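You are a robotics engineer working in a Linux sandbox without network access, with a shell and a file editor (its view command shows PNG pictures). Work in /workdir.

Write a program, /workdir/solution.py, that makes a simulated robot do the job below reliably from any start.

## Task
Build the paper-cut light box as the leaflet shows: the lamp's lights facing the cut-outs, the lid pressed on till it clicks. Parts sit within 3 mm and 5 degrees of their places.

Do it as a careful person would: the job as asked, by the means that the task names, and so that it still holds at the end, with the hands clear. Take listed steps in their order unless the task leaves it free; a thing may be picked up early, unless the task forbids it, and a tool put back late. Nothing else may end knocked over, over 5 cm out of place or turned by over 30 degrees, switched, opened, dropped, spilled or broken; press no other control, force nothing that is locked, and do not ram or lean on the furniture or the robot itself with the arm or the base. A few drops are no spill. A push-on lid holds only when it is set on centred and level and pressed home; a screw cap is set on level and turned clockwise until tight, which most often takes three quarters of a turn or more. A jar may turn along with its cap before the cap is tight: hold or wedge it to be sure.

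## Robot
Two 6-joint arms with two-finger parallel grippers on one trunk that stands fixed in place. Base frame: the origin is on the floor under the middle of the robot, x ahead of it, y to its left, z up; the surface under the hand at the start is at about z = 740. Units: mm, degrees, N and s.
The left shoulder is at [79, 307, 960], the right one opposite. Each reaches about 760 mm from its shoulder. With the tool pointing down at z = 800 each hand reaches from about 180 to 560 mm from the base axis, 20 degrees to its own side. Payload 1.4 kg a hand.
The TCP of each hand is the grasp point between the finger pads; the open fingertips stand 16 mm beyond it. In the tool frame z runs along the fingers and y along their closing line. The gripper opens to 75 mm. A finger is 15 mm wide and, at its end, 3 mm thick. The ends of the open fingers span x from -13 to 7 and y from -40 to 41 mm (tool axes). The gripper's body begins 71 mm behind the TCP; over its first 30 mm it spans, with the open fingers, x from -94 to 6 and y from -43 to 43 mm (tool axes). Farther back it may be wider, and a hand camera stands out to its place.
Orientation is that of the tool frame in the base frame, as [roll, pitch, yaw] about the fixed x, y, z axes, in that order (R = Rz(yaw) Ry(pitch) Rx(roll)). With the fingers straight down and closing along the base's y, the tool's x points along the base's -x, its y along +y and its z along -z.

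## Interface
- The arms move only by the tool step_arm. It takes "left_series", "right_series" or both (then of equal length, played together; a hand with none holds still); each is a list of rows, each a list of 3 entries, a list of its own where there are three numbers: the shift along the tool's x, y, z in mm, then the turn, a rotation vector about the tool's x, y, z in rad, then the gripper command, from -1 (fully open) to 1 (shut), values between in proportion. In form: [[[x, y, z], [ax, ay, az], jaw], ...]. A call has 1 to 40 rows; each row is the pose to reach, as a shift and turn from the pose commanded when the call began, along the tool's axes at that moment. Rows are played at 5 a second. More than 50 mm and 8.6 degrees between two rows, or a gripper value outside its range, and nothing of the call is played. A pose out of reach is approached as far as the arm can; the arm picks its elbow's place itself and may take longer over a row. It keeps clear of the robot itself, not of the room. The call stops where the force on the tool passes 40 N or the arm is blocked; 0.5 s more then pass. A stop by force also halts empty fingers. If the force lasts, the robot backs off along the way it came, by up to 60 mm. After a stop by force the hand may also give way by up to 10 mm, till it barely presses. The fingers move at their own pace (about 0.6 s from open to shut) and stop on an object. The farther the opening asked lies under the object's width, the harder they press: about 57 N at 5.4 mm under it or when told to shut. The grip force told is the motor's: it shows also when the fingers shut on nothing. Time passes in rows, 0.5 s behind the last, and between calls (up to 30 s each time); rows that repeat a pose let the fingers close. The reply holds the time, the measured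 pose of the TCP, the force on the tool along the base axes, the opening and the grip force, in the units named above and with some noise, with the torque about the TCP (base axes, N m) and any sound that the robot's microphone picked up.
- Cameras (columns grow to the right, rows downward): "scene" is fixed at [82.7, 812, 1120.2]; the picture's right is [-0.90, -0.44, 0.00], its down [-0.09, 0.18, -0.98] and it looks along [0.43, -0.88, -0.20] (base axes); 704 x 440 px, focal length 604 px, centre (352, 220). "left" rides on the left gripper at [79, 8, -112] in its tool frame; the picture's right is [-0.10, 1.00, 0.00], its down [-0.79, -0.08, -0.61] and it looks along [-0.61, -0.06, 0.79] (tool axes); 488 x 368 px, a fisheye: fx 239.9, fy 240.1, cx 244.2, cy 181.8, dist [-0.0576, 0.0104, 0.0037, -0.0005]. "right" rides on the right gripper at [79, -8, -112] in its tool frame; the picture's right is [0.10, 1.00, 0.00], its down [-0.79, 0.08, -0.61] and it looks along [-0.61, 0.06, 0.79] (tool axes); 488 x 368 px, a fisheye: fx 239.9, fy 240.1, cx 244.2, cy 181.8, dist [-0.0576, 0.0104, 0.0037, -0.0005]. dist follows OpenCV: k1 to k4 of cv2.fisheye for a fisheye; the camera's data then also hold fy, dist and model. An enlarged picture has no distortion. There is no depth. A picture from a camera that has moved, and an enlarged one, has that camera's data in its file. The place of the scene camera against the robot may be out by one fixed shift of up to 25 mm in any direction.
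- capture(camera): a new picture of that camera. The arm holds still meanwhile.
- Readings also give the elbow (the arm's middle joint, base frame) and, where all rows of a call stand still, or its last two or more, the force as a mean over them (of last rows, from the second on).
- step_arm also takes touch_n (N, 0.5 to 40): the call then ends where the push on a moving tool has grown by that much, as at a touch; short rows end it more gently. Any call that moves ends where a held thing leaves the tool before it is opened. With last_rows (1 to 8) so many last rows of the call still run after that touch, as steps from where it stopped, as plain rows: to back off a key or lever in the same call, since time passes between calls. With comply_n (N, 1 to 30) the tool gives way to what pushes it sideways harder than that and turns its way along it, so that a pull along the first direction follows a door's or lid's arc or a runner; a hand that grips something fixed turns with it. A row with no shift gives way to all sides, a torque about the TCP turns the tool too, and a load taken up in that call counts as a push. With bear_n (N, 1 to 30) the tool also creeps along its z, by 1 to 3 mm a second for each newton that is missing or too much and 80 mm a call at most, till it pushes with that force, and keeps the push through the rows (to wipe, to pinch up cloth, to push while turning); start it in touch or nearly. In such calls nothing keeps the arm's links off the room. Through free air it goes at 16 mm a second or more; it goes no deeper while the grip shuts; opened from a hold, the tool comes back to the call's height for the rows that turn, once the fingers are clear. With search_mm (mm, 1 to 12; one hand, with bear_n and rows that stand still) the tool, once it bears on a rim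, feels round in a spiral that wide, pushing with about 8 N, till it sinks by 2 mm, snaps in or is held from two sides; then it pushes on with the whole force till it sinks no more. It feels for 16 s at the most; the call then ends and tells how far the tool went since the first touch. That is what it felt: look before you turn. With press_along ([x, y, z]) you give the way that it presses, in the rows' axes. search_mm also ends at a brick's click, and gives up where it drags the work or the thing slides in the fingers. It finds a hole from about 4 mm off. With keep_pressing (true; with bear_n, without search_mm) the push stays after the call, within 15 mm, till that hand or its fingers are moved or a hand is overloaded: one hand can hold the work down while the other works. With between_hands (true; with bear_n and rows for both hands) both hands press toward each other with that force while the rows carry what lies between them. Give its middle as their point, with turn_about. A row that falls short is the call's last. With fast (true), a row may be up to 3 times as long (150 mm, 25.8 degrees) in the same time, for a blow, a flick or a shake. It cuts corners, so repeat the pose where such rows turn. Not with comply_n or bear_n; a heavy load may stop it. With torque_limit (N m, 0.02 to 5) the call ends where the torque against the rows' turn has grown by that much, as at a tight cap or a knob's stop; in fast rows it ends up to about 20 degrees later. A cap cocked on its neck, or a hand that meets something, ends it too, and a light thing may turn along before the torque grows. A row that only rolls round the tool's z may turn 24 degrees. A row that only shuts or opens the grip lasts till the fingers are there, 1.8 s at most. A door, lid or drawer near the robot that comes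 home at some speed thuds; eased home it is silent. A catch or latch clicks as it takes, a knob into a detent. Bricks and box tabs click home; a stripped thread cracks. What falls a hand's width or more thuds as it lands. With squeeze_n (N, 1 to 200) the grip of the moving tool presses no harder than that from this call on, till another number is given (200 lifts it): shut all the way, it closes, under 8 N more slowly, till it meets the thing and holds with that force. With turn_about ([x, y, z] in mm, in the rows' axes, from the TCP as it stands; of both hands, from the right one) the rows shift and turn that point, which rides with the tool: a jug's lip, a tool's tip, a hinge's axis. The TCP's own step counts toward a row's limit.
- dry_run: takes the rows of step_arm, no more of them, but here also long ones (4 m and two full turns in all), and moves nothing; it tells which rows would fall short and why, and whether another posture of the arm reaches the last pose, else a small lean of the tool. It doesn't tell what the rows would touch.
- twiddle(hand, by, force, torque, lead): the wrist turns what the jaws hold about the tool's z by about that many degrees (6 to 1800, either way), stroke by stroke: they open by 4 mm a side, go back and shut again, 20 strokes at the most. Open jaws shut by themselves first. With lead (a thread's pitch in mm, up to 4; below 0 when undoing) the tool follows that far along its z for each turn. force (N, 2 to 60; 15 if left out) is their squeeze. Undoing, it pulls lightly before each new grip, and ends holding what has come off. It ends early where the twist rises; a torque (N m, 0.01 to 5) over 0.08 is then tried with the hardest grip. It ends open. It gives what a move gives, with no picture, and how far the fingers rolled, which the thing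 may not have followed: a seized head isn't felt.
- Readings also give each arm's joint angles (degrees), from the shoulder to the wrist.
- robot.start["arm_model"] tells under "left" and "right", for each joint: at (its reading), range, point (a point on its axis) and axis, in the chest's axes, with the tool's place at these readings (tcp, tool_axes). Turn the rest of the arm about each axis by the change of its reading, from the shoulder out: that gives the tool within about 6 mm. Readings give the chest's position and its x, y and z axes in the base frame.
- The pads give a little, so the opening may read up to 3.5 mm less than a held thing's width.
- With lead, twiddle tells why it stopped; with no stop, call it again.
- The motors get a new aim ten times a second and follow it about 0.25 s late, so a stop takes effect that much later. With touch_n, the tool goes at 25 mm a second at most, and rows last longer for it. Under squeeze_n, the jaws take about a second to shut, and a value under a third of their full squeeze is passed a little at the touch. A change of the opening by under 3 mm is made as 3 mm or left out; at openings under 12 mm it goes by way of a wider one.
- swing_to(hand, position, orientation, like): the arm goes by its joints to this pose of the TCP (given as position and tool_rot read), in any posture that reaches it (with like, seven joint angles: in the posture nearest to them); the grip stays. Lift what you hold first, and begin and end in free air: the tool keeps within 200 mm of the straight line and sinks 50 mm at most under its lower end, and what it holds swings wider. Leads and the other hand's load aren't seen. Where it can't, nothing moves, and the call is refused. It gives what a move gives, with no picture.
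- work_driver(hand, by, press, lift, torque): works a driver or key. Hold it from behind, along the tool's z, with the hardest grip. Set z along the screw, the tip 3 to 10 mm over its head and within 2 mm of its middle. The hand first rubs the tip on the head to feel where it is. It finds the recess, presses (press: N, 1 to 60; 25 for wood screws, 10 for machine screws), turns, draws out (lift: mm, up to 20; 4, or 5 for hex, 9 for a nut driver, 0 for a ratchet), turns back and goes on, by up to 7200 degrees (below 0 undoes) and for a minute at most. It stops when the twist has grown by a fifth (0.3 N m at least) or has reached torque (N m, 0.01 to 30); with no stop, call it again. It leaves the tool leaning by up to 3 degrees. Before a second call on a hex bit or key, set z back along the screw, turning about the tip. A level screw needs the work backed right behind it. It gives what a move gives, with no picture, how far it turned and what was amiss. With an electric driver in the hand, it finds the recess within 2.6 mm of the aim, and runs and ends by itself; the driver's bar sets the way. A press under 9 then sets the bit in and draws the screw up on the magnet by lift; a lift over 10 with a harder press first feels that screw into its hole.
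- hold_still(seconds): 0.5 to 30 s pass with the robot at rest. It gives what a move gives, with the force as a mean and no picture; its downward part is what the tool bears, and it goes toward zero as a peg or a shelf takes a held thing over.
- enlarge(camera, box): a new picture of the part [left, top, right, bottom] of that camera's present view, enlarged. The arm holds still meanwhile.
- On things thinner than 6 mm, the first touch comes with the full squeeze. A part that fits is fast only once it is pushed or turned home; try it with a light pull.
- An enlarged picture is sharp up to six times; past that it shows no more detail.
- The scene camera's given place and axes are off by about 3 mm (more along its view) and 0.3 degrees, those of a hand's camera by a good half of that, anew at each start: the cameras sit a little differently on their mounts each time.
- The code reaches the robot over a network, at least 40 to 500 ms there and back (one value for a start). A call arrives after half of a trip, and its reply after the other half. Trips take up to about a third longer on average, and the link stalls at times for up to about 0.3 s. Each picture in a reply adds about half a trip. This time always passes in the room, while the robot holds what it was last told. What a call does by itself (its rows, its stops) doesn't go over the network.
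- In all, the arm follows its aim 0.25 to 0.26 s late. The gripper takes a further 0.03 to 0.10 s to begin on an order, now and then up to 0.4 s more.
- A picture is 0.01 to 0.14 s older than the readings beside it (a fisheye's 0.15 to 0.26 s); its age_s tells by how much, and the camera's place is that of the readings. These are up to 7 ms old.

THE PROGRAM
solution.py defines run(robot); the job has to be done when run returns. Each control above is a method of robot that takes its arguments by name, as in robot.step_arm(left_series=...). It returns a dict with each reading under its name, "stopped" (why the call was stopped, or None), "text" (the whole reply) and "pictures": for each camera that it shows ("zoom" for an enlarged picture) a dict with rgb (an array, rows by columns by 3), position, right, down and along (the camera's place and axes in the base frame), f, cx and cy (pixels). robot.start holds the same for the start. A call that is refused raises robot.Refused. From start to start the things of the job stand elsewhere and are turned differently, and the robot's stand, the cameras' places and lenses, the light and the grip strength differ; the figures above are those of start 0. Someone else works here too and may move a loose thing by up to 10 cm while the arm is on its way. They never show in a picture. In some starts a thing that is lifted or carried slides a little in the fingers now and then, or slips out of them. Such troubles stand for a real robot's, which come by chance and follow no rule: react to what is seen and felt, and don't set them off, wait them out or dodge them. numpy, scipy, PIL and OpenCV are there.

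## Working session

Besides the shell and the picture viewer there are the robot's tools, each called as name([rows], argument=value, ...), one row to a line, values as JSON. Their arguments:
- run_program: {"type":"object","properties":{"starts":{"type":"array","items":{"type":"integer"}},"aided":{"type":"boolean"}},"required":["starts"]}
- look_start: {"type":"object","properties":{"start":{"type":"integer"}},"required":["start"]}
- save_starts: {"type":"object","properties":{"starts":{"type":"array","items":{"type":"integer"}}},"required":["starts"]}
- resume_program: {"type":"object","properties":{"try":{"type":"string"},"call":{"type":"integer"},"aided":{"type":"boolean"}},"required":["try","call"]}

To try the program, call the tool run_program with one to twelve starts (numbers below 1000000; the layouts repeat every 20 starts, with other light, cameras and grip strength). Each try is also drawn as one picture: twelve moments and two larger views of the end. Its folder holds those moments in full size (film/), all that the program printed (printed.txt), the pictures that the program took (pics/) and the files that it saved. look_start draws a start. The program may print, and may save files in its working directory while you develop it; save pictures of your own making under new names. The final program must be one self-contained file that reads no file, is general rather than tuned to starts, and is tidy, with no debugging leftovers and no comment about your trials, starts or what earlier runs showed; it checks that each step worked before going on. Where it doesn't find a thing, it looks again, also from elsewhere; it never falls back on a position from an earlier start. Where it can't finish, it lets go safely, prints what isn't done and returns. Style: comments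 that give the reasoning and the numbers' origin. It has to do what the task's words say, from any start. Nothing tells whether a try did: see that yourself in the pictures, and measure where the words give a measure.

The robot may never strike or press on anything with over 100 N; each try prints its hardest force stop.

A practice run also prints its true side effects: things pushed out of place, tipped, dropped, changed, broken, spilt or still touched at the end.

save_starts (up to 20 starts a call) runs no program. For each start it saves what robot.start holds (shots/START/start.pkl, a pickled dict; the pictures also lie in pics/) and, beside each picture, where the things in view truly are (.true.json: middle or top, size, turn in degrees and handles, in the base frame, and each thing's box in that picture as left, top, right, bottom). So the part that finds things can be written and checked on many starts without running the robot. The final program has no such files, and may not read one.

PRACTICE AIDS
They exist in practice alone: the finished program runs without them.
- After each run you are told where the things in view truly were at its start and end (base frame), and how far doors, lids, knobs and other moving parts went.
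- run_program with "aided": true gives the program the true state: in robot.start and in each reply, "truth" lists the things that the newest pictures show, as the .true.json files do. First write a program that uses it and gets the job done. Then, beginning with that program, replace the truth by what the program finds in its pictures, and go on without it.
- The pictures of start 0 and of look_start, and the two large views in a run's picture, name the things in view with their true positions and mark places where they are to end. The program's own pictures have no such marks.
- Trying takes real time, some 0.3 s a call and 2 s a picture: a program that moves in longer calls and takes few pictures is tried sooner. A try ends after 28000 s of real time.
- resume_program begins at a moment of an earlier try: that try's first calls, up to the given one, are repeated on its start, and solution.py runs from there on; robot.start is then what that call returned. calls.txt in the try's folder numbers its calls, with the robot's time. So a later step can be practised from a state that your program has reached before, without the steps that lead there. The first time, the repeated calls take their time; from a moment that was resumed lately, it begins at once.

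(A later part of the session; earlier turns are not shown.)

```bash
cd /workdir && cat src/d_world.py src/e_scene.py
```

```text
# ------------------------------------------------------------------- the scene and ways through it

MAT_HEIGHT = 748                       # the table's top plus the board's 8 mm; refined by the looks
SPARE = 25                             # mm kept free around a travelling arm
HAND_SLACK = [8, 8, 8, 2, 2, 2]
STANDING = [4, 4, .01, .01, .01, 2]    # the slacks of a thing on the mat: seen from afar,
NUDGED = [1.5, 1.5, .01, .01, .01, .7]             # touched since it was seen closely,
AT_REST = [.2, .2, .01, .01, .01, .1]              # and left alone


def block_distance(points, T, hull):
    """Signed distance of points from a block."""
    beyond = abs(moved(inv(T), points) - hull.mean(0)) - np.ptp(hull, axis=0) / 2
    return norm(np.maximum(beyond, 0), axis=-1) + np.minimum(beyond.max(-1), 0)


def ball_distance(a, a_radii, b, b_radii):
    """The least distance between two sets of balls."""
    squares = ((a * a).sum(-1)[..., None] + (b * b).sum(-1)[..., None, :]
               - 2 * a @ np.swapaxes(b, -1, -2))
    return (np.sqrt(np.maximum(squares, 0)) - a_radii[:, None] - b_radii).min((-1, -2))


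class World:
    """The robot, the bodies that it has found, and what keeps the arms off them."""

    def __init__(self, robot):
        self.robot, self.bodies = robot, []
        self.snaps = 0                 # how many the microphone has picked up
        self.random = np.random.default_rng(0)
        self.board_pose = pose([450, 0, MAT_HEIGHT])   # only a frame to work in till it is found
        self.arms = [Arm(self, 'left', 1), Arm(self, 'right', -1)]

    def other(self, arm):
        return self.arms[arm is self.arms[0]]

    def call(self, control, **arguments):
        try:
            reply = getattr(self.robot, control)(**arguments)
        except self.robot.Refused as refusal:
            raise Trouble(f'the robot refused a call: {refusal}') from refusal
        self.snaps += 'snap' in reply['text']
        if 'left_position' in reply:
            for arm in self.arms:
                arm.note(reply)
        return reply

    def hidden(self, eye, points, arms=None, of=None):
        """Which points can't be seen from the eye. For the points of another body a held part
        counts as 3 mm larger, or they would be matched to its outline."""
        covered = np.zeros(len(points), bool)
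        for body in self.bodies:
            back = inv(body.pose)
            margin = 3 if body.parent in self.arms and of not in (None, body) else -.25
            covered |= behind_blocks(moved(back, [eye])[0], moved(back, points),
                                     body.shape.blocks, margin)
        for arm in self.arms if arms is None else arms:
            covered |= behind_balls(eye, points, *arm.balls(arm.q, tool=arm.pose))
        return covered

    def calibrate(self, arms):
        """Explains all looks so far by one pose of the board and constant joint offsets."""
        for arm in arms:
            arm.stations = [s for s in arm.stations if abs(s[0] - arm.q).max() > 8][-11:]
            arm.stations.append((arm.q, arm.pose))
        origin = pose([*self.board_pose[:2, 3], MAT_HEIGHT])

        def misses(values):
            # The board lies level; the readings are some degrees off; posture adds 0.5 degrees.
            parts = [values / np.r_[200, 200, 4, .3, .3, 20, [1.5] * 12]]
            for arm, offsets in zip(self.arms, values[6:].reshape(2, 6)):
                if arm.stations:
                    q, seen = map(np.array, zip(*arm.stations))
                    miss = gap(chain(arm.side, q + offsets)[0], origin @ twist(values[:6]) @ seen)
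                    parts.append((miss / [2.5, 2.5, 2.5, .5, .5, .5]).ravel())
            return np.concatenate(parts)

        guess = np.r_[gap(origin, self.board_pose), self.arms[0].offsets, self.arms[1].offsets]
        values = least_squares(misses, guess, loss='soft_l1', f_scale=2, max_nfev=15).x
        self.board_pose = origin @ twist(values[:6])
        for arm, offsets in zip(self.arms, values[6:].reshape(2, 6)):
            arm.offsets = offsets
            arm.trust()

    def move_board(self, shift):
        """Notes that the board, with all that stands on it, has moved by this much."""
        self.board_pose = self.board_pose @ shift
        for arm in self.arms:
            arm.stations = [(q, inv(shift) @ seen) for q, seen in arm.stations]
            arm.place = inv(shift) @ arm.place

    def obstacles(self, ignore):
        to_board = inv(self.board_pose)
        blocks = [(np.eye(4), [(-2000, -2000, -100), (2000, 2000, 0)]),
                  # the leaflet leans back from just behind the board; a wall stands to the right
                  (pose([MAT[0], 0, -8], turn(1, 28)), [(0, -330, 0), (200, 330, 305)]),
                  (np.eye(4), [(-2000, -900, 0), (2000, -650, 2000)]),
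                  # the robot's own plate and mast
                  (to_board, [(-76, -425, 815), (163, 425, 872)]),
                  (to_board, [(-60, -50, 872), (60, 50, 2000)])]
        blocks += [(pose([x, y, 0]), [(-12, -51, 0), (12, 51, HOLDER_HEIGHT)]) for x, y in HOLDERS]
        blocks += [(pose([*LAMP_HOLDER, 0]), [(-19, -69, 0), (19, 69, HOLDER_HEIGHT)])]
        blocks += [(body.pose, body.shape.hull) for body in self.bodies[1:]
                   if body not in ignore and not isinstance(body.parent, Arm)]
        return [(T, np.array(hull, float)) for T, hull in blocks]

    def clearance(self, arm, q, opening=None, ignore=(), alone=False):
        """mm of free space round an arm and its load, for rows of joint angles.

        Bodies in ignore don't count, nor does the other arm if alone is set.
        """
        centres, radii = arm.balls(q, opening, loaded=arm.load not in ignore)
        free = np.full(len(q), np.inf)
        for T, hull in self.obstacles(ignore):
            free = np.minimum(free, (block_distance(centres, T, hull) - radii).min(-1))
        upper, hand = slice(0, 6), slice(12, None)
        free = np.minimum(free, ball_distance(centres[:, upper], radii[upper],
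                                              centres[:, hand], radii[hand]))
        if not alone:
            other = self.other(arm)
            free = np.minimum(free, ball_distance(
                centres, radii, *other.balls(other.q, loaded=other.load not in ignore)))
        return free

    def route(self, arm, goal, efforts=((60, SPARE), (250, SPARE), (250, SPARE / 2))):
        """Joint angles to pass on the way to a goal, from a roadmap that is checked as needed.

        Each effort gives a number of random places to try and the room to keep.
        """
        ends = np.array([arm.q, goal])
        room = self.clearance(arm, ends)

        def passable(q, spare):
            # Next to the two ends, where it may be tight, the room needed grows with the way.
            away = abs(q[:, None] - ends) @ LEVERS
            needed = np.minimum(spare, (room - 1.5 + .06 * away).min(1))
            return (self.clearance(arm, q) >= needed) & (leeway(q) > min(0, *leeway(ends)) - 1)

        def link_is_free(a, b, spare):
            count = 3 + int(abs(b - a) @ LEVERS / 20)
            return passable(np.linspace(a, b, count), spare).all()

        if link_is_free(*ends, SPARE):
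            return [goal]
        tools = arm.tool_at(ends)
        escapes = np.concatenate([arm.joints_at(backed(raised(tools, up), back))
                                  for up, back in grid((0, 15, 40, 80, 120), (0, 25, 60))[1:]])
        for count, spare in efforts:
            between = arm.q + np.outer(self.random.uniform(-.1, 1.1, count), goal - arm.q)
            spread = self.random.normal(size=(count, 6)) * self.random.uniform(3, 25, (count, 1))
            nodes = np.r_[escapes, between + spread]
            nodes = np.r_[ends, nodes[passable(nodes, spare)]]
            lengths = norm((nodes[:, None] - nodes) * LEVERS, axis=-1) + 20
            checked = set()
            for _ in range(600):
                distance, previous = dijkstra(lengths, indices=1, return_predecessors=True)
                if np.isinf(distance[0]):
                    break
                path = [0]
                while path[-1] != 1:
                    path.append(previous[path[-1]])
                for a, b in set(zip(path, path[1:])) - checked:
                    checked.add((a, b))
                    if not link_is_free(nodes[a], nodes[b], spare):
                        lengths[a, b] = lengths[b, a] = np.inf
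                        break
                else:
                    return list(nodes[path[1:]])
        return None

    def travel(self, arm, goal):
        """Takes an arm through free air to joint angles; the other one makes way if it must."""
        other = self.other(arm)
        crowded = self.clearance(arm, goal[None])[0] < min(
            SPARE, self.clearance(arm, goal[None], alone=True)[0])
        if crowded and other.load is None:
            self.park(other)
        for _ in range(3):
            corners = self.route(arm, goal)
            if corners is None and other.load is None:
                self.park(other)
            elif corners is not None and not arm.sweep(corners)['stopped']:
                return
        raise Trouble(f'the {arm.name} arm finds no free way')

    def go(self, arm, T):
        """Travels to a tool pose. What the last look taught holds only near where it was made."""
        if abs(arm.joints_at(T) - arm.q).max() > 15:
            arm.slip = np.eye(4)
        self.travel(arm, np.clip(arm.joints_at(T), LOWEST, HIGHEST))

    def park(self, arm):
        """Draws an arm back to its own side, high over the board's end."""
        goal = np.array([-10., -15, 85, 60, 90, 0])
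        if abs(goal - arm.q).max() > 3:
            corners = self.route(arm, goal)
            if corners is None or arm.sweep(corners)['stopped']:
                raise Trouble(f'the {arm.name} arm cannot draw back')
            arm.slip = np.eye(4)

    def viewpoints(self, arm, targets, merit, distances):
        """Joint angles from which an arm's camera sees most of the target points, best first.

        merit rates directions from the targets to the camera; about 1 is worth a quarter of them.
        """
        count, draw = 6000, self.random
        outward = unit(draw.normal(size=(count, 3)) * [1, 1, .5] + [0, 0, .8])
        distance = draw.uniform(*distances, count)
        # The fingers point roughly at the targets: beside them lies the picture's free half.
        ahead = unit(-outward + .2 * draw.normal(size=(count, 3)))
        across = unit(np.cross(ahead, draw.normal(size=(count, 3))))
        R = np.stack([np.cross(across, ahead), across, ahead], -1)
        eyes = targets.mean(0) + outward * distance[:, None]
        tools = pose(eyes - R @ arm.mount[:3, 3], R)
        q = arm.joints_at(tools)
        cost = distance / 200 + abs(q - arm.q) @ LEVERS / 1500 - merit(outward)
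        order = [k for k in np.argsort(cost) if leeway(q[k]) > 6][:300]
        order = np.array(order, int)[self.clearance(arm, q[order]) > SPARE + 15][:50]
        gripper = gripper_balls(arm.side, arm.width)
        for k in order:
            seen = ~self.hidden(eyes[k], targets, [self.other(arm)])
            local = moved(inv(tools[k]), targets)
            seen &= ~behind_balls(arm.mount[:3, 3], local, gripper[:, :3], gripper[:, 3] + 5)
            rays = unit(moved(inv(arm.mount), local))
            seen &= (rays[:, 2] > .7) & (abs(rays[:, 1]) < .62)     # well inside the picture
            cost[k] -= 4 * seen.mean()
        return q[order[cost[order].argsort()]]

    def watch(self, arm, targets, merit=lambda outward: outward[:, 2], distances=(190, 330)):
        """Takes an arm's camera to the best place to look from that it finds a way to."""
        arm.slip = np.eye(4)
        for _ in range(2):
            for goal in self.viewpoints(arm, targets, merit, distances)[:12]:
                corners = self.route(arm, goal, efforts=[(60, SPARE)])
                if corners is not None and not arm.sweep(corners)['stopped']:
                    return
            self.park(arm)
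        raise Trouble(f'the {arm.name} camera finds no place to look from')


# ------------------------------------------------------------------------------ finding the kit

# The leaflet's order, from the window backward, with each cut-out's tones against the grey mat:
# lightness, red over blue and green over the other two, as Shot reckons them.
CUT_OUTS = {'snowman': (.1, 0, 0), 'fir tree': (-.7, -.3, .4), 'village': (-.7, 1.1, -.55),
            'mountain': (-.35, -.7, .3), 'night sky': (-.8, -1, -.1)}
SILLS = (24, 50, 31, 60, None)
SURE, LIKELY = .5, .35                 # shares of a body's edges that pictures have to confirm


class Scene(World):
    """Finds the kit and keeps track of it."""

    def __init__(self, robot):
        super().__init__(robot)
        self.board = Body('board', board_shape(), pose())
        self.frame = Body('frame', frame_shape(), pose([*FRAME_MARK, 0]))
        self.cards = [Body('cut-out', card_shape(), pose([x, y, 0])) for x, y in HOLDERS]
        self.lamp = Body('lamp', lamp_shape(), pose([*LAMP_HOLDER, 0]))
        self.lid = Body('lid', lid_shape(), pose())
        self.bodies = [self.board, self.frame, self.lamp, *self.cards]

    def find_board(self):
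        """Looks from both sides, and from other places if that shows no board."""
        for x, y, pitch in ((330, 190, 15), (380, 230, 28), (290, 260, 5)):
            for arm in self.arms:      # these places are 130 mm over all that stands on the board
                R = turn(2, -15 * arm.side) @ turn(1, -pitch) @ DOWN
                self.go(arm, inv(self.board_pose) @ pose([x, y * arm.side, 1000 + 2 * pitch], R))
            shots, supports = [arm.shoot() for arm in self.arms], []
            for shot in shots:
                fit = Fit(self, [shot], {shot.arm: [100, 100, 15, 4, 4, 8]})
                fit.sweep_table(shot)
                fit.aim_camera(shot, 3)
                supports.append(fit.support(self.board))
            # Each camera puts the board somewhere in the base frame; the two have to agree.
            boards = [chain(arm.side, arm.q)[0] @ inv(arm.pose) for arm in self.arms]
            if min(supports) > SURE and norm(gap(*boards)[:3]) < 80:
                self.board_pose = pose([*boards[0][:2, 3], MAT_HEIGHT])
                for arm in self.arms:
                    arm.stations = []
                self.calibrate(self.arms)
                return
            for arm in self.arms:
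                arm.place = arm.tool_at(arm.q)
        raise Trouble('the board with the kit is not to be seen')

    def look(self, arms, part=None, slack=None, focus=None):
        """Fits these hands' cameras, the frame and the bodies in slack to new pictures.

        The frame and the given part are searched for if they aren't where they should be.
        """
        shots = [arm.shoot() for arm in arms]
        for shot in shots:
            arm = shot.arm
            fit = Fit(self, [shot], {arm: HAND_SLACK})
            fit.refine()
            if abs(arm.q - arm.seen_at).max() > 10 or fit.support(self.board) < SURE:
                fit.restore(fit.expected)
                fit.aim_camera(shot, 7 if len(arm.stations) < 3 else 4)
            arm.seen_at = arm.q
        zooms = [] if focus is None else [z for s in shots for z in s.arm.enlarge(s, focus)]
        slack = {**dict.fromkeys(arms, HAND_SLACK), self.frame: AT_REST, **(slack or {})}
        fit = Fit(self, shots + zooms, slack)
        fit.refine((4, 3, 2, 2))
        for body, enough in ((self.frame, SURE if zooms else LIKELY), (part, SURE)):
            if body and fit.support(body) < enough and self.search_near(body, shots, fit):
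                fit = Fit(self, shots + zooms, slack)
                fit.refine((4, 3, 2, 2))
        if zooms:
            self.try_rivals(fit, part, pose(focus.mean(0)))
        # Only a view that holds enough of the standing kit tells where a hand is on the board.
        self.calibrate([arm for arm in arms if fit.anchors[arm] > 60])
        return fit

    def try_rivals(self, fit, part, centre):
        """Rows of like edges allow false fits, so the fit starts anew from places nearby."""
        for arm in self.arms:
            places = centre @ twist(self.random.normal(size=(3, 6))) @ inv(centre) @ arm.place
            fit.best_of([{arm: place} for place in places], (8, 6, 4, 3, 2, 2))
        hand = part.parent
        if hand in self.arms:
            fit.seek(part, (12, 12, 12, 0, 0, 0), [1.5] * 6, movers=(part, hand),
                     shots=[shot for shot in fit.shots if shot.arm is not hand])
        if hand in self.arms and part is not self.lid:
            # Its own hand sees a panel edge-on, and may have taken one face for the other.
            places = [part.squared(across) for across in (0, -1.5, 1.5)]
            fit.best_of([{part: places[0], hand: part.pose @ inv(places[0])}]
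                        + [{part: place} for place in places])

    def search_near(self, body, shots, fit):
        """Searches a body wherever it can have got to. Says whether anything was changed."""
        if body.parent is None and body in (self.frame, self.lid):
            return fit.seen[body] > 40 and self.search_mat(body, shots)
        if body.parent is self.frame:                  # it may hang anywhere in its slot
            Fit(self, shots, {body: [1, 1, 30, 1, .3, .3]}).seek(
                body, (0, 0, 60, 0, 0, 0), [2] * 6)
        elif body.parent in [shot.arm for shot in shots]:          # it may slide in the fingers
            Fit(self, shots, {body: [4, 10, 10, 12, 4, 2]}).seek(
                body, (15, 0, 15, 0, 28, 0), (2.5, 1, 2.5, 1, 2, 1), inv(body.place))
        else:
            Fit(self, shots[:1], fit.slack).shift_camera(shots[0], body)
        return True

    def search_mat(self, body, shots):
        """Searches these pictures for a thing that stands loose near where it was."""
        fit = Fit(self, shots, {body: [100, 100, .01, .01, .01, 90]})
        fit.seek(body, (120, 160, 0, 0, 0, 90), (5, 5, 1, 1, 1, 5))
        others = [other for other in self.bodies[1:] if body not in (other, other.parent)
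                  and other.parent not in self.arms]
        mistaken = any(norm((other.pose - body.pose)[:2, 3]) < 20 for other in others)
        if fit.support(body) > SURE and fit.seen[body] > 30 and not mistaken:
            return True
        fit.restore(fit.expected)
        return False

    def find_loose(self, body):
        """Looks from new places for a thing that someone has moved."""
        around = body.pose[:3, 3] + grid(span(100, 50), span(140, 70), [30])
        for arm in [arm for arm in self.arms if arm.load is None] * 2:
            self.watch(arm, around, distances=(280, 400))
            if self.search_mat(body, self.look([arm]).shots):
                return
        raise Trouble(f'the {body.name} is not to be seen')

    def tones_of(self, shot, points):
        """The median tones at those of the points that a picture shows, or None."""
        pixels = shot.project(points)
        seen = shot.shows(pixels) & ~self.hidden(shot.arm.camera[:3, 3], points)
        return np.median(shot.sample(pixels)[seen], axis=0) if seen.sum() >= 5 else None

    def name_cards(self, shots):
        """Tells the cut-outs apart by their colours, and sorts them into the leaflet's order."""
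        bare = grid(span(140, 20), span(340, 20), [.5])
        band = grid((-1.1, 1.1), span(60, 5), (89, 95))
        tones = []
        for card in self.cards:
            views = [(self.tones_of(shot, moved(card.pose, band)), self.tones_of(shot, bare))
                     for shot in shots]
            views = [a - b for a, b in views if a is not None and b is not None]
            if not views:
                return False
            tones.append(np.mean(views, axis=0))
        wanted = np.array(list(CUT_OUTS.values()))
        order = min(itertools.permutations(range(5)),
                    key=lambda order: norm(np.array(tones)[list(order)] - wanted))
        self.cards = [self.cards[k] for k in order]
        for card, name, sill in zip(self.cards, CUT_OUTS, SILLS):
            card.name, card.shape = name, card_shape(sill)
        return True

    def survey(self):
        """Finds the board, then the cut-outs and the lid from the front."""
        self.find_board()
        front = grid((-130, -20), span(280, 40), (0, 90))
        for _ in range(3):
            for arm in self.arms:
                self.watch(arm, front[front[:, 1] * arm.side > -130],
                           lambda outward: outward[:, 2] - outward[:, 0], distances=(320, 420))
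            fit = self.look(self.arms, slack={self.frame: NUDGED})
            if fit.support(self.board) > SURE and self.name_cards(fit.shots):
                break
        else:
            raise Trouble('the cut-outs are not to be seen')
        self.lid.place = pose([-80, 0, 0])             # the search starts amid the free mat
        if self.lid not in self.bodies:
            self.bodies.append(self.lid)
        if not self.search_mat(self.lid, fit.shots):
            self.find_loose(self.lid)
```

```bash
cd /workdir && cat src/f_plan.py src/g_job.py
```

```text
# ------------------------------------------------------------------------------ choosing grips
# A grip is the tool's pose in the frame of the part. Costs are in points: one is worth 8 mm
# more of a slide into the slot.

APPROACH, LIFT, HOVER = 35, 30, RIM + 18


def panel_grips(shape):
    """Ways to pinch a panel by the faces of its solid top or side band, and their costs.

    All are square to the faces: a holder leaves a panel only 2.5 degrees of play.
    """
    _, half_wide, high = shape.hull[1]
    side, lean, along, depth = grid((-1, 1), span(88, 4), span(60, 10), (4, 9, 14)).T
    R = turn(0, lean) @ turn(2, 90 * side) @ DOWN
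    grips = pose(np.c_[0 * along, along, high - depth] - R @ [0, 0, 16], R)
    pad = grid(np.arange(-43, 7, 2), [0], np.arange(-19, 16, 2))
    pad = pad[pad[:, 0] > pad[:, 2] - 21]              # a finger's face is a triangle
    _, y, z = np.moveaxis(abs(moved(grips, pad)), -1, 0)
    area = 4 * ((y < half_wide) & (z < high) & ((z > high - 16) | (y > half_wide - 13))).sum(1)
    balls = gripper_balls(0, shape.thickness + 14)
    room = block_distance(moved(grips, balls[:, :3]), pose(), shape.hull) - balls[:, 3]
    # The last ball is the camera, which would see nothing else from right beside the panel.
    good = (room[:, balls[:, 2] < -40].min(1) > 6) & (room[:, -1] > 30) & (area > 200)
    return grips[good], 500 / area[good] + abs(grips[good, 1, 3]) / 60


def board_grip(side):
    """The grip on the outer blocks of the front holder on an arm's side. Leaning out by 32
    degrees, the gripper passes both the cut-out that stands there and the mat by 10 mm."""
    R = turn(0, -32 * side) @ turn(2, 90 * side) @ DOWN
    return pose([HOLDERS[1][0], side * (HOLDERS[1][1] + 45), 15] - R @ [0, 0, 8], R)


def release_heights(part, frame, grips):
    """How high in the frame a panel has to be let go. The fingers stay over the rim: between
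    two cut-outs they would have no room to open."""
    balls = gripper_balls(0, part.shape.thickness + 14)
    centres, heights = moved(grips, balls[:, :3]), np.arange(FLOOR, 80, 2)
    room = np.array([(block_distance(centres + [0, 0, height], pose(), frame.shape.hull)
                      - balls[:, 3]).min(1) for height in heights])
    release = heights[np.minimum((room < 4).sum(0), len(heights) - 1)]
    # A camera that hangs below the fingers has to stay over the holders.
    return np.maximum(release, HOLDER_HEIGHT + 12 - (centres[..., 2] - balls[:, 3]).min(1))


def strain(room):
    """A cost for little leeway in the joints; under 4 degrees is too little to correct in."""
    return np.where(room < 4, np.inf, np.maximum(18 - room, 0) ** 2 / 20)


class Planner(Scene):
    """Chooses the arm and the grip for each part."""

    def seated(self):
        return [body for body in self.bodies if body.parent is self.frame]

    def seat_pose(self, part, height):
        """A part's pose over its place. The lid fits both ways round; the nearer is taken."""
        if part is self.lid:
            facing = self.frame.pose[:3, 0] @ part.pose[:3, 0]
            return raised(self.frame.pose @ pose(R=turn(2, 0 if facing > 0 else 180)), height)
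        x = LAMP_BAY if part is self.lamp else SLOTS[self.cards.index(part)]
        return raised(self.frame.pose @ pose([x, 0, 0]), height)

    def pose_cost(self, arm, tools, opening, ignore):
        """For each sequence of tool poses: the strain, or infinity if it is too tight there."""
        q = arm.joints_at(np.array(tools))
        cost = strain(leeway(q).min(0))
        for row in q:
            able = np.isfinite(cost)
            room = self.clearance(arm, row[able], opening, ignore, alone=True)
            cost[able] += np.where(room < 8, np.inf, np.maximum(25 - room, 0) / 8)
        return cost

    def plan(self, part):
        """The arm and the grip that serve best both for taking a part and for seating it."""
        if part is self.lid:           # the fingers close level and lean only as the reach needs
            heading, lean = grid(np.arange(0, 360, 10), span(50, 5)).T
            R = turn(2, heading) @ turn(1, lean) @ DOWN
            grips = pose([0, 0, KNOB_MIDDLE] - R @ [-2.5, 0, 6], R)
            holding, release = abs(lean) / 8, np.full(len(grips), RIM - 15)
        else:
            grips, holding = panel_grips(part.shape)
            release = release_heights(part, self.frame, grips)
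        taking = [part.pose @ raised(grips, height) for height in (0, APPROACH)]
        seating = [self.seat_pose(part, height) @ grips for height in (HOVER, release)]
        thickness, box = part.shape.thickness, (part, self.frame, *self.seated())
        costs = np.array([holding + release / 8
                          + self.pose_cost(arm, taking, thickness + 38, (part,))
                          + self.pose_cost(arm, seating, thickness + 16, box) for arm in self.arms])
        if np.isinf(costs.min()):
            raise Trouble(f'the {part.name} is out of reach')
        side, best = np.unravel_index(costs.argmin(), costs.shape)
        return self.arms[side], grips[best]


# ------------------------------------------------------------------------------------ the job

IN_HOLDER = [.3, 1, .1, .1, 1, .2]     # slacks of a panel: it has 0.8 mm of play in its holder,
IN_HAND = [1.5, 4, 4, 3, 1, 1]         # may turn and slide between the pads,
IN_SLOT = [1, 1, 3, 1, .3, .3]         # and is guided in the frame
LID_IN_HAND = [2, 2, 2, 3, 3, 3]

# By the arms' lengths, the back holders can be gripped square only while the board's middle is
# under 440 mm from the robot. A board farther off is drawn nearer for the work.
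FARTHEST, HANDY = 440, 420

# A gate is where a part's underside has to be in line: the height to start from, the gate's own,
# how far to keep toward the window there, and the height to end at. The lamp has only 1 mm of
# play to the back wall, so it passes the rim farther forward and is lined up again inside.
CARD_GATES = [(RIM + 5, RIB_TOP - 3, 0, RIB_TOP - 7)]
LAMP_GATES = [(RIM + 5, RIM, 1.2, RIM - 4.5), (RIM - 4, RIB_TOP - 1, 0, RIB_TOP - 7)]
LID_GATES = [(RIM + 5, RIM - 1, 0, RIM - 4.5)]
TRIES = 5


class Job(Planner):
    """Builds the box."""

    def __init__(self, robot):
        super().__init__(robot)
        self.fitted = []
        self.clicked = False
        self.taken_from = None         # the pose in which the part in hand stood
        self.board_place = None        # how far from the robot the board lay at first

    # ---- gripping

    def close_in(self, arm, part, grip, slack):
        """Lowers the open fingers round a part, correcting by the hand's own camera.

        Says whether the part was there.
        """
        arm.opening = part.shape.thickness + 36
        self.go(arm, part.pose @ raised(grip, APPROACH))
        for height in (15, 0, 0):
            expected = part.pose
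            fit = self.look([arm], part, slack)
            if fit.support(part) < LIKELY - .1 or norm(gap(expected, part.pose)[:3]) > 15:
                arm.glide(raised(arm.pose, APPROACH))
                return False
            tool = part.pose @ raised(grip, height)
            if norm(gap(arm.pose, tool)[:3]) > 8:
                arm.glide(tool)
            # Across the fingers it has to be right, along them less so.
            probes = np.array([[0, 0, 10], [-45, 0, -10], [0, 0, -45]])
            arm.settle(Goal(tool, probes, tool, [2, 1.2, 2]), 3)
        return True

    def clasp(self, arm, part):
        """Shuts the fingers and checks that they stop flat on the part; the pads give a little."""
        thickness = part.shape.thickness
        if not thickness / 5 < arm.grip(0) < 1.15 * thickness:
            self.release(arm, thickness + 36)
            raise Trouble(f'the fingers missed the {part.name}')

    def release(self, arm, opening, height=APPROACH):
        if arm.load:
            arm.load.attach(None)
        arm.grip(opening)
        arm.glide(raised(arm.pose, height), free=False)

    def take(self, part):
        """Grips a panel in its holder, or the lid on the mat."""
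        for _ in range(3):
            arm, grip = self.plan(part)
            expected = part.pose
            if self.close_in(arm, part, grip, {part: STANDING if part is self.lid else IN_HOLDER}):
                break
            if part.parent is None and norm(gap(expected, part.pose)[:3]) < 15:
                self.find_loose(part)
        else:
            raise Trouble(f'the {part.name} is not seen where it stood')
        self.clasp(arm, part)
        if part.parent is None:
            self.taken_from = part.pose
        part.attach(arm)
        arm.doubt[1:4, 0, 0] += .1     # its weight adds to the sag
        if part is not self.lid:
            part.place = part.squared()

    def lift(self, part):
        """Draws a held part straight up, clear of the holder or the frame."""
        arm, height = part.parent, part.pose[2, 3]
        at_frame = norm((part.pose - self.frame.pose)[:2, 3]) < 60
        rise = (HOVER if at_frame else LIFT) - height
        if rise > 3:
            arm.glide(raised(arm.pose, rise), step=4, free=False)

    def put_back(self, part):
        """Sets a held part down where it was taken, lining it up just over the holder."""
        arm = part.parent
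        self.lift(part)
        self.go(arm, raised(self.taken_from, LIFT) @ inv(part.place))
        for _ in range(3):
            self.look([arm], part, {part: IN_HAND})
            tool = raised(self.taken_from, HOLDER_HEIGHT + 4) @ inv(part.place)
            arm.settle(self.carrying(part, tolerance=[.8, 2, 2], tool=tool))
        arm.glide(self.taken_from @ inv(part.place), step=3, free=False)
        self.release(arm, part.shape.thickness + 36)
        part.place = self.taken_from

    # ---- moving the board

    def slide_board(self, place):
        """Slides the board to a distance from the robot, with a hand on each front holder."""
        for arm in self.arms:
            if not self.close_in(arm, self.board, board_grip(arm.side), {}):
                raise Trouble('the holders are not to be seen')
            self.clasp(arm, self.board)
        distance = place - self.board_pose[0, 3]
        starts = np.array([arm.pose for arm in self.arms])
        # The hands take turns. A step of 15 mm turns the board by less than 2 degrees.
        for done in np.linspace(0, distance, 2 + int(abs(distance) / 15))[1:]:
            for arm, start in zip(self.arms, starts):
                arm.glide(pose([done, 0, 0]) @ start, step=4, free=False)
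        before, after = starts[:, :3, 3], np.array([arm.pose[:3, 3] for arm in self.arms])
        left, right = (after - before) * [1, 1, 0]
        yaw = np.degrees((right[0] - left[0]) / norm(before[0] - before[1]))
        middle = before.mean(0)
        self.move_board(pose(middle + (left + right) / 2, turn(2, yaw)) @ pose(-middle))
        for arm in self.arms:
            arm.grip(self.board.shape.thickness + 36)
        fit = self.look(self.arms, slack={self.frame: NUDGED})
        for arm in self.arms:          # up till the fingers are over the cut-out between them
            arm.glide(raised(arm.pose, 115), free=False)
        if fit.support(self.board) < SURE or abs(place - self.board_pose[0, 3]) > 20:
            raise Trouble('the board did not slide as far as it should')

    # ---- putting a part in

    def carrying(self, part, height=None, tolerance=1, tool=None):
        """The goal that holds a part over its place, judged at its lower corners and above them."""
        marks = np.r_[part.shape.corners[::2], [[0, 0, 30]]]
        tool = self.seat_pose(part, height) @ inv(part.place) if tool is None else tool
        return Goal(tool, moved(part.place, marks), self.frame.pose, tolerance)

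    def mouth(self, part):
        """Points round the rim where a part goes in."""
        width = max(8, part.shape.hull[1, 0])
        return moved(self.seat_pose(part, RIM), grid((-width, width), span(68, 34), [1]))

    def measure(self, part, closely=False):
        """Looks with both hands at a part and the frame. Says whether both were made out."""
        slack = IN_HAND if part.parent in self.arms else IN_SLOT
        slack = {part: LID_IN_HAND if part is self.lid else slack, self.frame: NUDGED}
        focus = np.r_[self.mouth(part), moved(part.pose, .7 * part.shape.corners)]
        fit = self.look(self.arms, part, slack, focus if closely else None)
        return min(fit.support(part), fit.support(self.frame)) > LIKELY

    def look_on(self, arm, part):
        """Puts a hand where it sees a part's face, the rim and the slots from a slant."""
        targets = np.r_[self.mouth(part), moved(part.pose, part.shape.points[::12]),
                        moved(self.frame.pose, grid((-49, 49), span(78, 39), [RIM + 1]))]
        self.watch(arm, targets,
                   lambda way: -6 * (abs(way[:, 0]) - .65) ** 2 - 7 * (way[:, 2] - .52) ** 2)

    def bring_over(self, part):
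        """Carries a part over its place, with the other hand looking on."""
        arm = part.parent
        for attempt in range(4):
            if self.carrying(part, HOVER, 8).miss(arm) > 1:
                self.go(arm, self.carrying(part, HOVER).tool)
            self.look_on(self.other(arm), part)
            if self.measure(part, closely=True):
                if self.carrying(part, HOVER, 25).miss(arm) < 1:
                    return
            elif attempt == 1:
                self.find_loose(self.frame)
        raise Trouble(f'the {part.name} is not seen over the frame')

    def poised(self, part, start, gate, forward):
        """The goal from which the shoulder alone lowers a part exactly through a gate's height."""
        arm = part.parent
        q = arm.joints_at(pose([-forward, 0, 0]) @ self.carrying(part, gate).tool)
        tool = arm.tool_at(q - (start - gate) * arm.descent(q, part.place[:3, 3]))
        return self.carrying(part, start, [.8, .6 if part is self.lamp else 1, 2], tool)

    def line_up(self, part, *way):
        """Corrects a part's place till a new look finds it within a third of what is caught."""
        arm = part.parent
        if self.poised(part, *way).miss(arm) > 4:
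            arm.glide(self.poised(part, *way).tool, step=4)
        for leniency in (1.2, 1.3, 1.5, 1.7, 1.9, 2.2):
            arm.settle(self.poised(part, *way), 8)
            if self.poised(part, *way).miss(arm) > 5:  # it must be resting on something
                return False
            if self.measure(part, closely=True) and self.poised(part, *way).miss(arm) < leniency:
                return True
        return False

    def dip(self, part, gate, end):
        """Lowers a part by the shoulder alone, which hardly scatters sideways and pushes with
        a few newtons only. Says whether the part's underside got through the gate."""
        arm = part.parent
        for extra in (0, 0, 2, 4):     # the slots' chamfers need a little push
            above = part.pose[2, 3] - end
            if above > 1.2 + extra / 3:
                step = (above + extra) * arm.descent(arm.q, part.place[:3, 3])
                arm.follow(arm.q + np.outer([.25, .5, .75, 1], step), free=False)
        return moved(part.pose, part.shape.corners[::2])[:, 2].max() < max(gate, end + 3)

    def enter(self, part):
        """Takes a part through its gates. Says whether it got through all."""
        gates = LID_GATES if part is self.lid else LAMP_GATES if part is self.lamp else CARD_GATES
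        return all(self.line_up(part, start, gate, forward) and self.dip(part, gate, end)
                   for start, gate, forward, end in gates)

    def slide_down(self, part):
        """Lowers a panel in its slot. Says whether it went on, and in the right slot.

        That is checked after the first 30 mm: from deeper down, a panel that is drawn out again
        may wedge and lift the light frame.
        """
        arm = part.parent
        release = release_heights(part, self.frame, inv(part.place)[None])[0]
        first = max(RIB_TOP - 30, release)
        arm.glide(self.carrying(part, first).tool, step=4, free=False)
        if not self.measure(part) or self.carrying(part, first, [5, 6, 12]).miss(arm) > 1:
            return False
        for _ in range(2):
            if part.pose[2, 3] > release + 6:
                arm.glide(self.carrying(part, release).tool, step=4, free=False)
                self.measure(part)
        return True

    def press_lid(self, lid):
        """Presses the lid, whose lip is in the rim, ever harder. Says whether it clicked."""
        arm, snaps = lid.parent, self.snaps
        self.measure(lid)
        if self.carrying(lid, RIM - 4, 3).miss(arm) > 1:
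            return False
        rest = arm.q
        for newtons in range(3, 34, 3):                # push fits take 6 to 30 N
            if arm.press(rest, newtons)['stopped'] or self.snaps > snaps:
                break
        arm.press(arm.q, 0)
        self.clicked = self.snaps > snaps
        return self.clicked

    def home_pose(self, part):
        return self.seat_pose(part, RIM - LID_LIP if part is self.lid else FLOOR)

    def is_home(self, part):
        """Looks whether a part sits within 3 mm and 5 degrees of its place in the frame."""
        if not self.measure(part, closely=True) or (part is self.lid and not self.clicked):
            return False
        error = gap(self.home_pose(part), part.pose)
        return norm(error[:3]) < 3 and norm(error[3:]) < 5

    def insert(self, part):
        """Takes a part, brings it into the frame and lets go of it there."""
        self.take(part)
        arm, finish = part.parent, self.press_lid if part is self.lid else self.slide_down
        for _ in range(4):
            self.lift(part)
            self.bring_over(part)
            if self.enter(part) and finish(part):
                break
        else:
            raise Trouble(f'the {part.name} does not go into its place')
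        part.attach(None)
        part.place = self.home_pose(part)              # a panel slides the rest by its weight
        part.attach(self.frame)
        self.release(arm, part.shape.thickness + (30 if part is self.lid else 13), 30)

    def trace(self, part):
        """Notes where a part that slipped out has most likely landed: straight below."""
        place, (x, y) = part.pose[:3, 3], part.pose[:2, 0]
        if norm(place[:2] - self.home_pose(part)[:2, 3]) < 6:
            part.place = self.home_pose(part)
            part.attach(self.frame)
        elif norm(place[:2] - self.taken_from[:2, 3]) < 15:
            part.place = self.taken_from
        else:
            part.place = pose(place * [1, 1, 0], turn(2, np.degrees(np.arctan2(y, x))))

    def fit(self, part):
        """Gets a part home from wherever it is, and makes sure by a look."""
        if part.parent is self.frame:                  # a second look, from other places
            for arm in self.arms:
                self.look_on(arm, part)
            if self.is_home(part):
                return
        if not self.clicked:           # a lid that has clicked would lift the whole box
            self.insert(part)
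        if not self.is_home(part):
            raise Trouble(f'the {part.name} is not seen in its place')

    # ---- the order of the work

    def withdraw(self):
        """Sets down what is held, lets go and draws both hands back."""
        for arm in self.arms:
            if arm.load:
                self.put_back(arm.load)
            elif arm.opening == 0:
                self.release(arm, 60)
        for arm in self.arms:
            self.park(arm)

    def attempt(self, step, *arguments):
        """Does a step. After trouble it starts over with free hands and a fresh look."""
        for tries in range(1, TRIES + 1):
            try:
                if tries > 1:
                    self.withdraw()
                    fit = self.look(self.arms, slack={self.frame: NUDGED})
                    if fit.support(self.board) < LIKELY:
                        self.find_board()
                return step(*arguments)
            except Trouble as trouble:
                if isinstance(trouble, Dropped):
                    self.trace(trouble.part)
                if tries == TRIES:
                    raise
                print(f'Trying again, because {trouble}.')

    def parts(self):
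        return [*self.cards, self.lamp, self.lid]

    def build(self):
        self.attempt(self.survey)
        self.board_place = self.board_pose[0, 3]
        if self.board_place > FARTHEST:
            self.attempt(self.slide_board, HANDY)
        for part in self.parts():
            self.attempt(self.fit, part)
            self.fitted.append(part)

    def tidy_up(self):
        """Frees the hands and puts the board back, just short of the leaflet behind it."""
        if self.board_place and self.board_place - self.board_pose[0, 3] > 25:
            self.attempt(self.withdraw)
            self.attempt(self.slide_board, self.board_place - 5)
        self.attempt(self.withdraw)


def run(robot):
    job = Job(robot)
    try:
        job.build()
    except Trouble as trouble:
        missing = ', '.join(part.name for part in job.parts() if part not in job.fitted)
        print(f'Not fitted: {missing}, because {trouble}.')
    try:
        job.tidy_up()
    except Trouble as trouble:
        print(f'Not tidied up, because {trouble}.')
```

```bash
cd /workdir && cat dev.py wrapper.py t21.py t36.py t37.py t8.py mont.py edit.py build.sh; ls runs | tail -30; ls states; df -h . | tail -1
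```

```text
import sys,time,pickle,os; sys.path.insert(0,'/workdir')
import lightbox as lb
from lightbox import *
from mont import mont
np.set_printoptions(precision=2,suppress=True,linewidth=200)
def overlay(fit,shot,s=1):
    im=cv2.resize(shot.rgb[...,::-1],None,fx=s,fy=s,interpolation=cv2.INTER_CUBIC)
    for v in fit.visible([shot]):
        f,n,off,st,sh=fit.match(v,2)
        for a,w,o in zip(shot.project(moved(v[1].pose,v[2])),st,off):
            cv2.circle(im,tuple(((a+.5)*s).astype(int)),1 if s>1 else 0,(0,255,0) if w>.3 and abs(o)<shot.zoom**.6 else (0,0,255),-1)
    return im
def desc(G): return f'th {np.degrees(np.arctan2(G[1,2],-G[2,2])):.1f} cam {"top" if G[2,0]>0 else "low"} tcp {G[:3,3].round(1)}'
class Replay:
    class Refused(Exception): pass
        s.log=pickle.load(open(path,'rb')); s.start=s.log[0][2]; s.i=0
    def __getattr__(s,n):
        def f(**k):
            s.i+=1
            if s.i>=len(s.log) or s.log[s.i][0]!=n: raise EOFError(f'replay ends at {s.i} {n}')
            o=dict(s.log[s.i][2])
            if 'pictures' in o: o['pictures']={c:{**p,'rgb':cv2.imdecode(p['png'],1)} if 'png' in p else p for c,p in o['pictures'].items()}
            return o
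        return f
def things(o):
    t=o.get('truth') or []
    return t.get('things',[]) if isinstance(t,dict) else t
class Rec:
    def __init__(s,r): s.r=r; s.start=r.start; s.log=[('start',{},r.start)]; s.Refused=r.Refused; s.i=0; s.truth={}
    def __getattr__(s,n):
        def f(**k):
            o=getattr(s.r,n)(**k); s.i+=1
            c=dict(o)
            if c.get('pictures'): c['pictures']={a:{**{x:y for x,y in p.items() if x!='rgb'},'png':cv2.imencode('.png',p['rgb'])[1]} for a,p in o['pictures'].items()}
            s.log.append((n,k,c))
            for t in things(o): s.truth[t['name']]=t
            if o.get('stopped'): print('   STOPPED',s.i,o['stopped'])
            for l in o.get('text','').split('\n'):
                if any(w in l.lower() for w in('sound','click','thud','heard','short','note')): print('   TEXT',s.i,l)
            return o
        return f
def instrument(j,rec,folder='.'):
    n=[0]; os.makedirs(folder+'/fits',exist_ok=True); t0=time.time()
    def wrap(o,name,after=None,before=None):
        g=getattr(o,name,None)
        if g is None: return
        def f(*a,**k):
            if before: before(*a,**k)
            r=g(*a,**k)
            if after: after(r,*a,**k)
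            return r
        setattr(o,name,f)
    def looked(f,arms,part=None,slack=None,focus=None):
        n[0]+=1
        ims=[overlay(f,s) for s in f.shots]
        cv2.imwrite(f'{folder}/fits/{n[0]:03d}.jpg',np.hstack([np.pad(i,((0,488-i.shape[0]),(0,488-i.shape[1]),(0,0))) for i in ims]),[cv2.IMWRITE_JPEG_QUALITY,88])
        s=f'   [{n[0]} c{rec.i}] '+''.join(a.name[0] for a in arms)+f' brd {f.support(j.board):.2f} frm {f.support(j.frame):.2f} {gap(pose(),j.frame.pose)[[0,1,5]].round(1)} anc {[int(f.anchors[a]) for a in arms]}'
        if part and part is not j.board:
            s+=f' part {f.support(part):.2f}/{f.seen[part]:.0f}'
            if len(arms)==2: s+=f' seat {gap(j.seat_pose(part,0),part.pose).round(1)}'
            else: s+=f' at {gap(pose(),part.pose).round(1)}'
            h=part.parent if part.parent in arms else arms[0] if len(arms)==1 else None
            if h: G=inv(part.pose)@h.pose; s+=f' {desc(G)} n {np.degrees(G[0,[0,2]]).round(1)} w {h.width}'
        T=getattr(rec,'truth',{}); p=[t for k,t in T.items() if part and part is not j.board and (k.startswith(part.name) or k.endswith(part.name) or part.name+' panel' in k)]
        if p and len(arms)==2 and 'light box frame' in T:
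            F=T['light box frame']; p=p[0]; yaw=np.degrees(np.arctan2(*(j.board_pose@j.frame.pose)[[1,0],0]))
            true=turn(2,-yaw)@(np.array(p['centre'])-F['centre'])+[0,0,58]
            err=moved(inv(j.frame.pose)@part.pose,[part.shape.hull.mean(0)])[0]-true
            s+=f' ERR {err.round(1)}'+(' BIG' if abs(err).max()>2.2 else '')
        print(s)
    wrap(j,'look',looked)
    wrap(j,'search_near',before=lambda b,*a:print('    search',b.name,f'{a[1].support(b):.2f}'))
    wrap(j,'search_mat',lambda r,b,*a:print('    mat',b.name,r,gap(pose(),b.pose).round(1)))
    wrap(j,'plan',lambda r,p:print(f'== {p.name} t={time.time()-t0:.0f} c{rec.i}',r[0].name,desc(r[1])))
    wrap(j,'slide_board',lambda r,p:print('board',gap(pose(),j.board_pose)),before=lambda p:print(f'== slide to {p:.0f} c{rec.i}'))
    wrap(j,'move_board',lambda r,s:print('  board moved',gap(pose(),s)))
    wrap(j,'survey',lambda r:print('board',gap(pose(),j.board_pose),[(c.name,c.pose[:2,3]) for c in j.cards]))
    for m in ('line_up','dip','slide_down','press_lid','close_in'): wrap(j,m,lambda r,*a,m=m:None if r else print('  FAIL',m))
    wrap(j,'dip',lambda r,p,*a:print('  dip',gap(j.seat_pose(p,0),p.pose).round(1),f'c{rec.i}'))
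    for a in j.arms:
        c0=[0]
        wrap(a,'settle',lambda r,g,*x,a=a,c0=c0:print(f'    settle {c0[1]:.1f}->{g.miss(a):.1f} in {rec.i-c0[0]}',a.trail.T.round(1).tolist() if g.miss(a)>1 else ''),before=lambda g,*x,a=a,c0=c0:c0.__setitem__(slice(None),[rec.i,g.miss(a)]))
        wrap(a,'grip',lambda r,o,a=a:print('  grip',a.name,o,'->',r,f'c{rec.i}'))
        wrap(a,'press',lambda r,q,nw,a=a:print('  press',nw,r.get(a.name+'_mean force'),(a.q-q).round(1)))
    wrap(j,'route',lambda r,a,*x,**k:None if r else print('  no route',a.name))
def state(run,n):
    j,f,part=pickle.load(open(f'{run}/states/{n:03d}.pkl','rb'))
    for s in f.shots: s.tones=s.tones.astype(np.float32)
    return j,f,part
import sys; sys.path.insert(0,'/workdir')
from dev import *
import traceback,shutil
def run(robot):
    shutil.copy('/workdir/lightbox.py','code.py')
    out=sys.stdout; sys.stdout=open('dev.txt','w',buffering=1)
    r=Rec(robot); t=time.time(); J=lb.Job
    def make(robot):
        j=J(robot); instrument(j,r); return j
    lb.Job=make
    try: lb.run(r)
    except Exception: print(traceback.format_exc())
    pickle.dump(r.log,open('log.pkl','wb')); print('END time',round(time.time()-t),'calls',r.i)
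    sys.stdout=out
    L=open('dev.txt').read().split('\n')
    print(*[l[:150] for l in L if l.startswith(('Try','Not','END','Traceback'))][-8:],sep='\n'); print('fails',sum('FAIL' in l for l in L),'big',sum('BIG' in l for l in L))
# replay a run and keep the state after each look
from dev import *
import copy
run=sys.argv[1]; r=Replay(run+'/log.pkl'); j=Job(r); os.makedirs(run+'/states',exist_ok=True); n=[0]
look=j.look
def keep(arms,part=None,slack=None,focus=None):
    f=look(arms,part,slack,focus); n[0]+=1
    j.robot=None; del j.look
    for s in f.shots: s.maps={}
    T=[s.tones for s in f.shots]
    for s in f.shots: s.tones=s.tones.astype(np.float16)
    pickle.dump((j,f,part),open(f'{run}/states/{n[0]:03d}.pkl','wb'))
    for s,t in zip(f.shots,T): s.tones=t
    j.robot=r; j.look=keep
    return f
j.look=keep
try: j.build()
except Exception as e: print(e)
print(n)
# redo a look on a saved state, from the saved (maybe false) solution
from dev import *
def redo(run,n,pert=None):
    j,f,part=state(run,n); shots=f.shots
    for c,s in zip(j.cards,SILLS): c.shape=card_shape(s)
    j.lamp.shape=lamp_shape()
    for a in j.arms:
        a.shoot=lambda a=a:next(s for s in shots if s.arm is a and s.dist is not None)
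        a.enlarge=lambda w,fo,a=a:[s for s in shots if s.arm is a and s.dist is None]
    fits=[]; look=j.look
    j.look=lambda *a,**k:(fits.append(look(*a,**k)),fits[-1])[1]
    def show(t,f):
        h=part.parent; s=''
        if h in j.arms: G=inv(part.pose)@h.pose; s=f'{desc(G)} {np.degrees(G[0,[0,2]]).round(1)}'
        print(n,t,f'brd {f.support(j.board):.2f} frm {f.support(j.frame):.2f} {gap(pose(),j.frame.pose)[[0,1,5]].round(1)} part {f.support(part):.2f}/{f.seen[part]:.0f}',gap(j.seat_pose(part,0),part.pose).round(1),s,flush=True)
    show('old',f); t=time.time()
    j.measure(part,closely=len(shots)>2); show(f'{time.time()-t:.0f}s ',fits[-1])
    return j,fits[-1],part
if __name__=='__main__':
    for n in sys.argv[2:]: redo(sys.argv[1],int(n))
from dev import *
L=pickle.load(open('runs/018_start213/log.pkl','rb'))
r=Replay('runs/018_start213/log.pkl'); j=Job(r)
print(L[55][2]['text'])
def Q(o,n): return np.delete(o[n+'_joint angles'],2)
last=None
for i in range(53,100):
    n,k,o=L[i]
    if n!='step_arm': continue
    for a in j.arms: a.note(o)
    R,Lf=j.arms[1],j.arms[0]
    c,rr=R.balls(R.q); c2,r2=Lf.balls(Lf.q)
    D=norm(c[:,None]-c2,axis=-1)-rr[:,None]-r2; a,b=np.unravel_index(D.argmin(),D.shape)
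    s=list(k)[0]; row=k[s][-1]; T=chain(-1,R.q)[0]
    d=''
    if s[0]=='r' and last is not None: d=gap(last@twist(np.r_[row[0],np.degrees(row[1])]),T).round(0)
    last=T
    print(i,s[0],len(k[s]),Q(o,'right'),Q(o,'left'),round(D.min()),a,b,d,[l[-62:] for l in o['text'].split('\n') if 'reach' in l])
from dev import *
for b in ((420,-75),(420,125),(320,-25),(420,25)):
    j=Job(Replay('runs/008_start0/log.pkl')); j.bodies=[j.board,j.frame,j.lamp,*j.cards,j.lid]; j.lid.place=pose([-80,0,0])
    j.board_pose=pose([*b,748]); t=time.time(); print(b)
    for p in j.cards+[j.lamp,j.lid]:
        arm,G=j.plan(p)
        print('  ',arm.name,desc(G),leeway(arm.joints_at(p.pose@G)).round(),arm.joints_at(j.seat_pose(p,HOVER)@G).round(),release_heights(p,j.frame,G[None])[0].round()-8)
        p.place=j.seat_pose(p,FLOOR); p.attach(j.frame)
    print(time.time()-t)
import sys, cv2, numpy as np
def mont(files,out,cols=2,w=None,label=True):
    ims=[cv2.imread(f) if isinstance(f,str) else f for f in files]
    if w: ims=[cv2.resize(i,(w,int(i.shape[0]*w/i.shape[1])),interpolation=cv2.INTER_CUBIC if w>i.shape[1] else cv2.INTER_AREA) for i in ims]
    H=max(i.shape[0] for i in ims); W=max(i.shape[1] for i in ims)
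    rows=(len(ims)+cols-1)//cols
    g=np.zeros((rows*H,cols*W,3),np.uint8)
    for k,i in enumerate(ims):
        r,c=divmod(k,cols); g[r*H:r*H+i.shape[0],c*W:c*W+i.shape[1]]=i
        if label and isinstance(files[k],str): cv2.putText(g,files[k].split('/')[-1][:-4],(c*W+3,r*H+12),0,.45,(0,255,255),1)
    cv2.imwrite(out,g)
if __name__=='__main__':
    mont(sys.argv[4:],sys.argv[1],int(sys.argv[2]),int(sys.argv[3]))
def sub(f,a,b):
    f='/workdir/src/'+[n for n in __import__('os').listdir('/workdir/src') if n.startswith(f+'_')][0]
    s=open(f).read(); assert s.count(a)==1,(f,a,s.count(a)); open(f,'w').write(s.replace(a,b))
#!/bin/sh
cat /workdir/src/[a-z]_*.py > /workdir/lightbox.py
016_start0
016_start12
016_start15
016_start29
016_start3
016_start46
017_start100
017_start101
017_start103
017_start104
017_start106
017_start107
017_start110
017_start114
017_start115
017_start116
017_start117
017_start119
018_start200
018_start201
018_start202
018_start203
018_start204
018_start205
018_start206
018_start208
018_start210
018_start213
018_start215
018_start217
/dev/vda        252G  6.4G   75G   8% /ls: cannot access 'states': No such file or directory
```

```bash
cd /workdir && (timeout 560 python t21.py runs/018_start200 > /tmp/s200.txt 2>&1 &  timeout 560 python t21.py runs/018_start215 > /tmp/s215.txt 2>&1; wait); tail -2 /tmp/s200.txt /tmp/s215.txt; ls runs/018_start200/states | wc -l; ls runs/018_start215/states | wc -l
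```

```text
106
89tail: option used in invalid context -- 2
```

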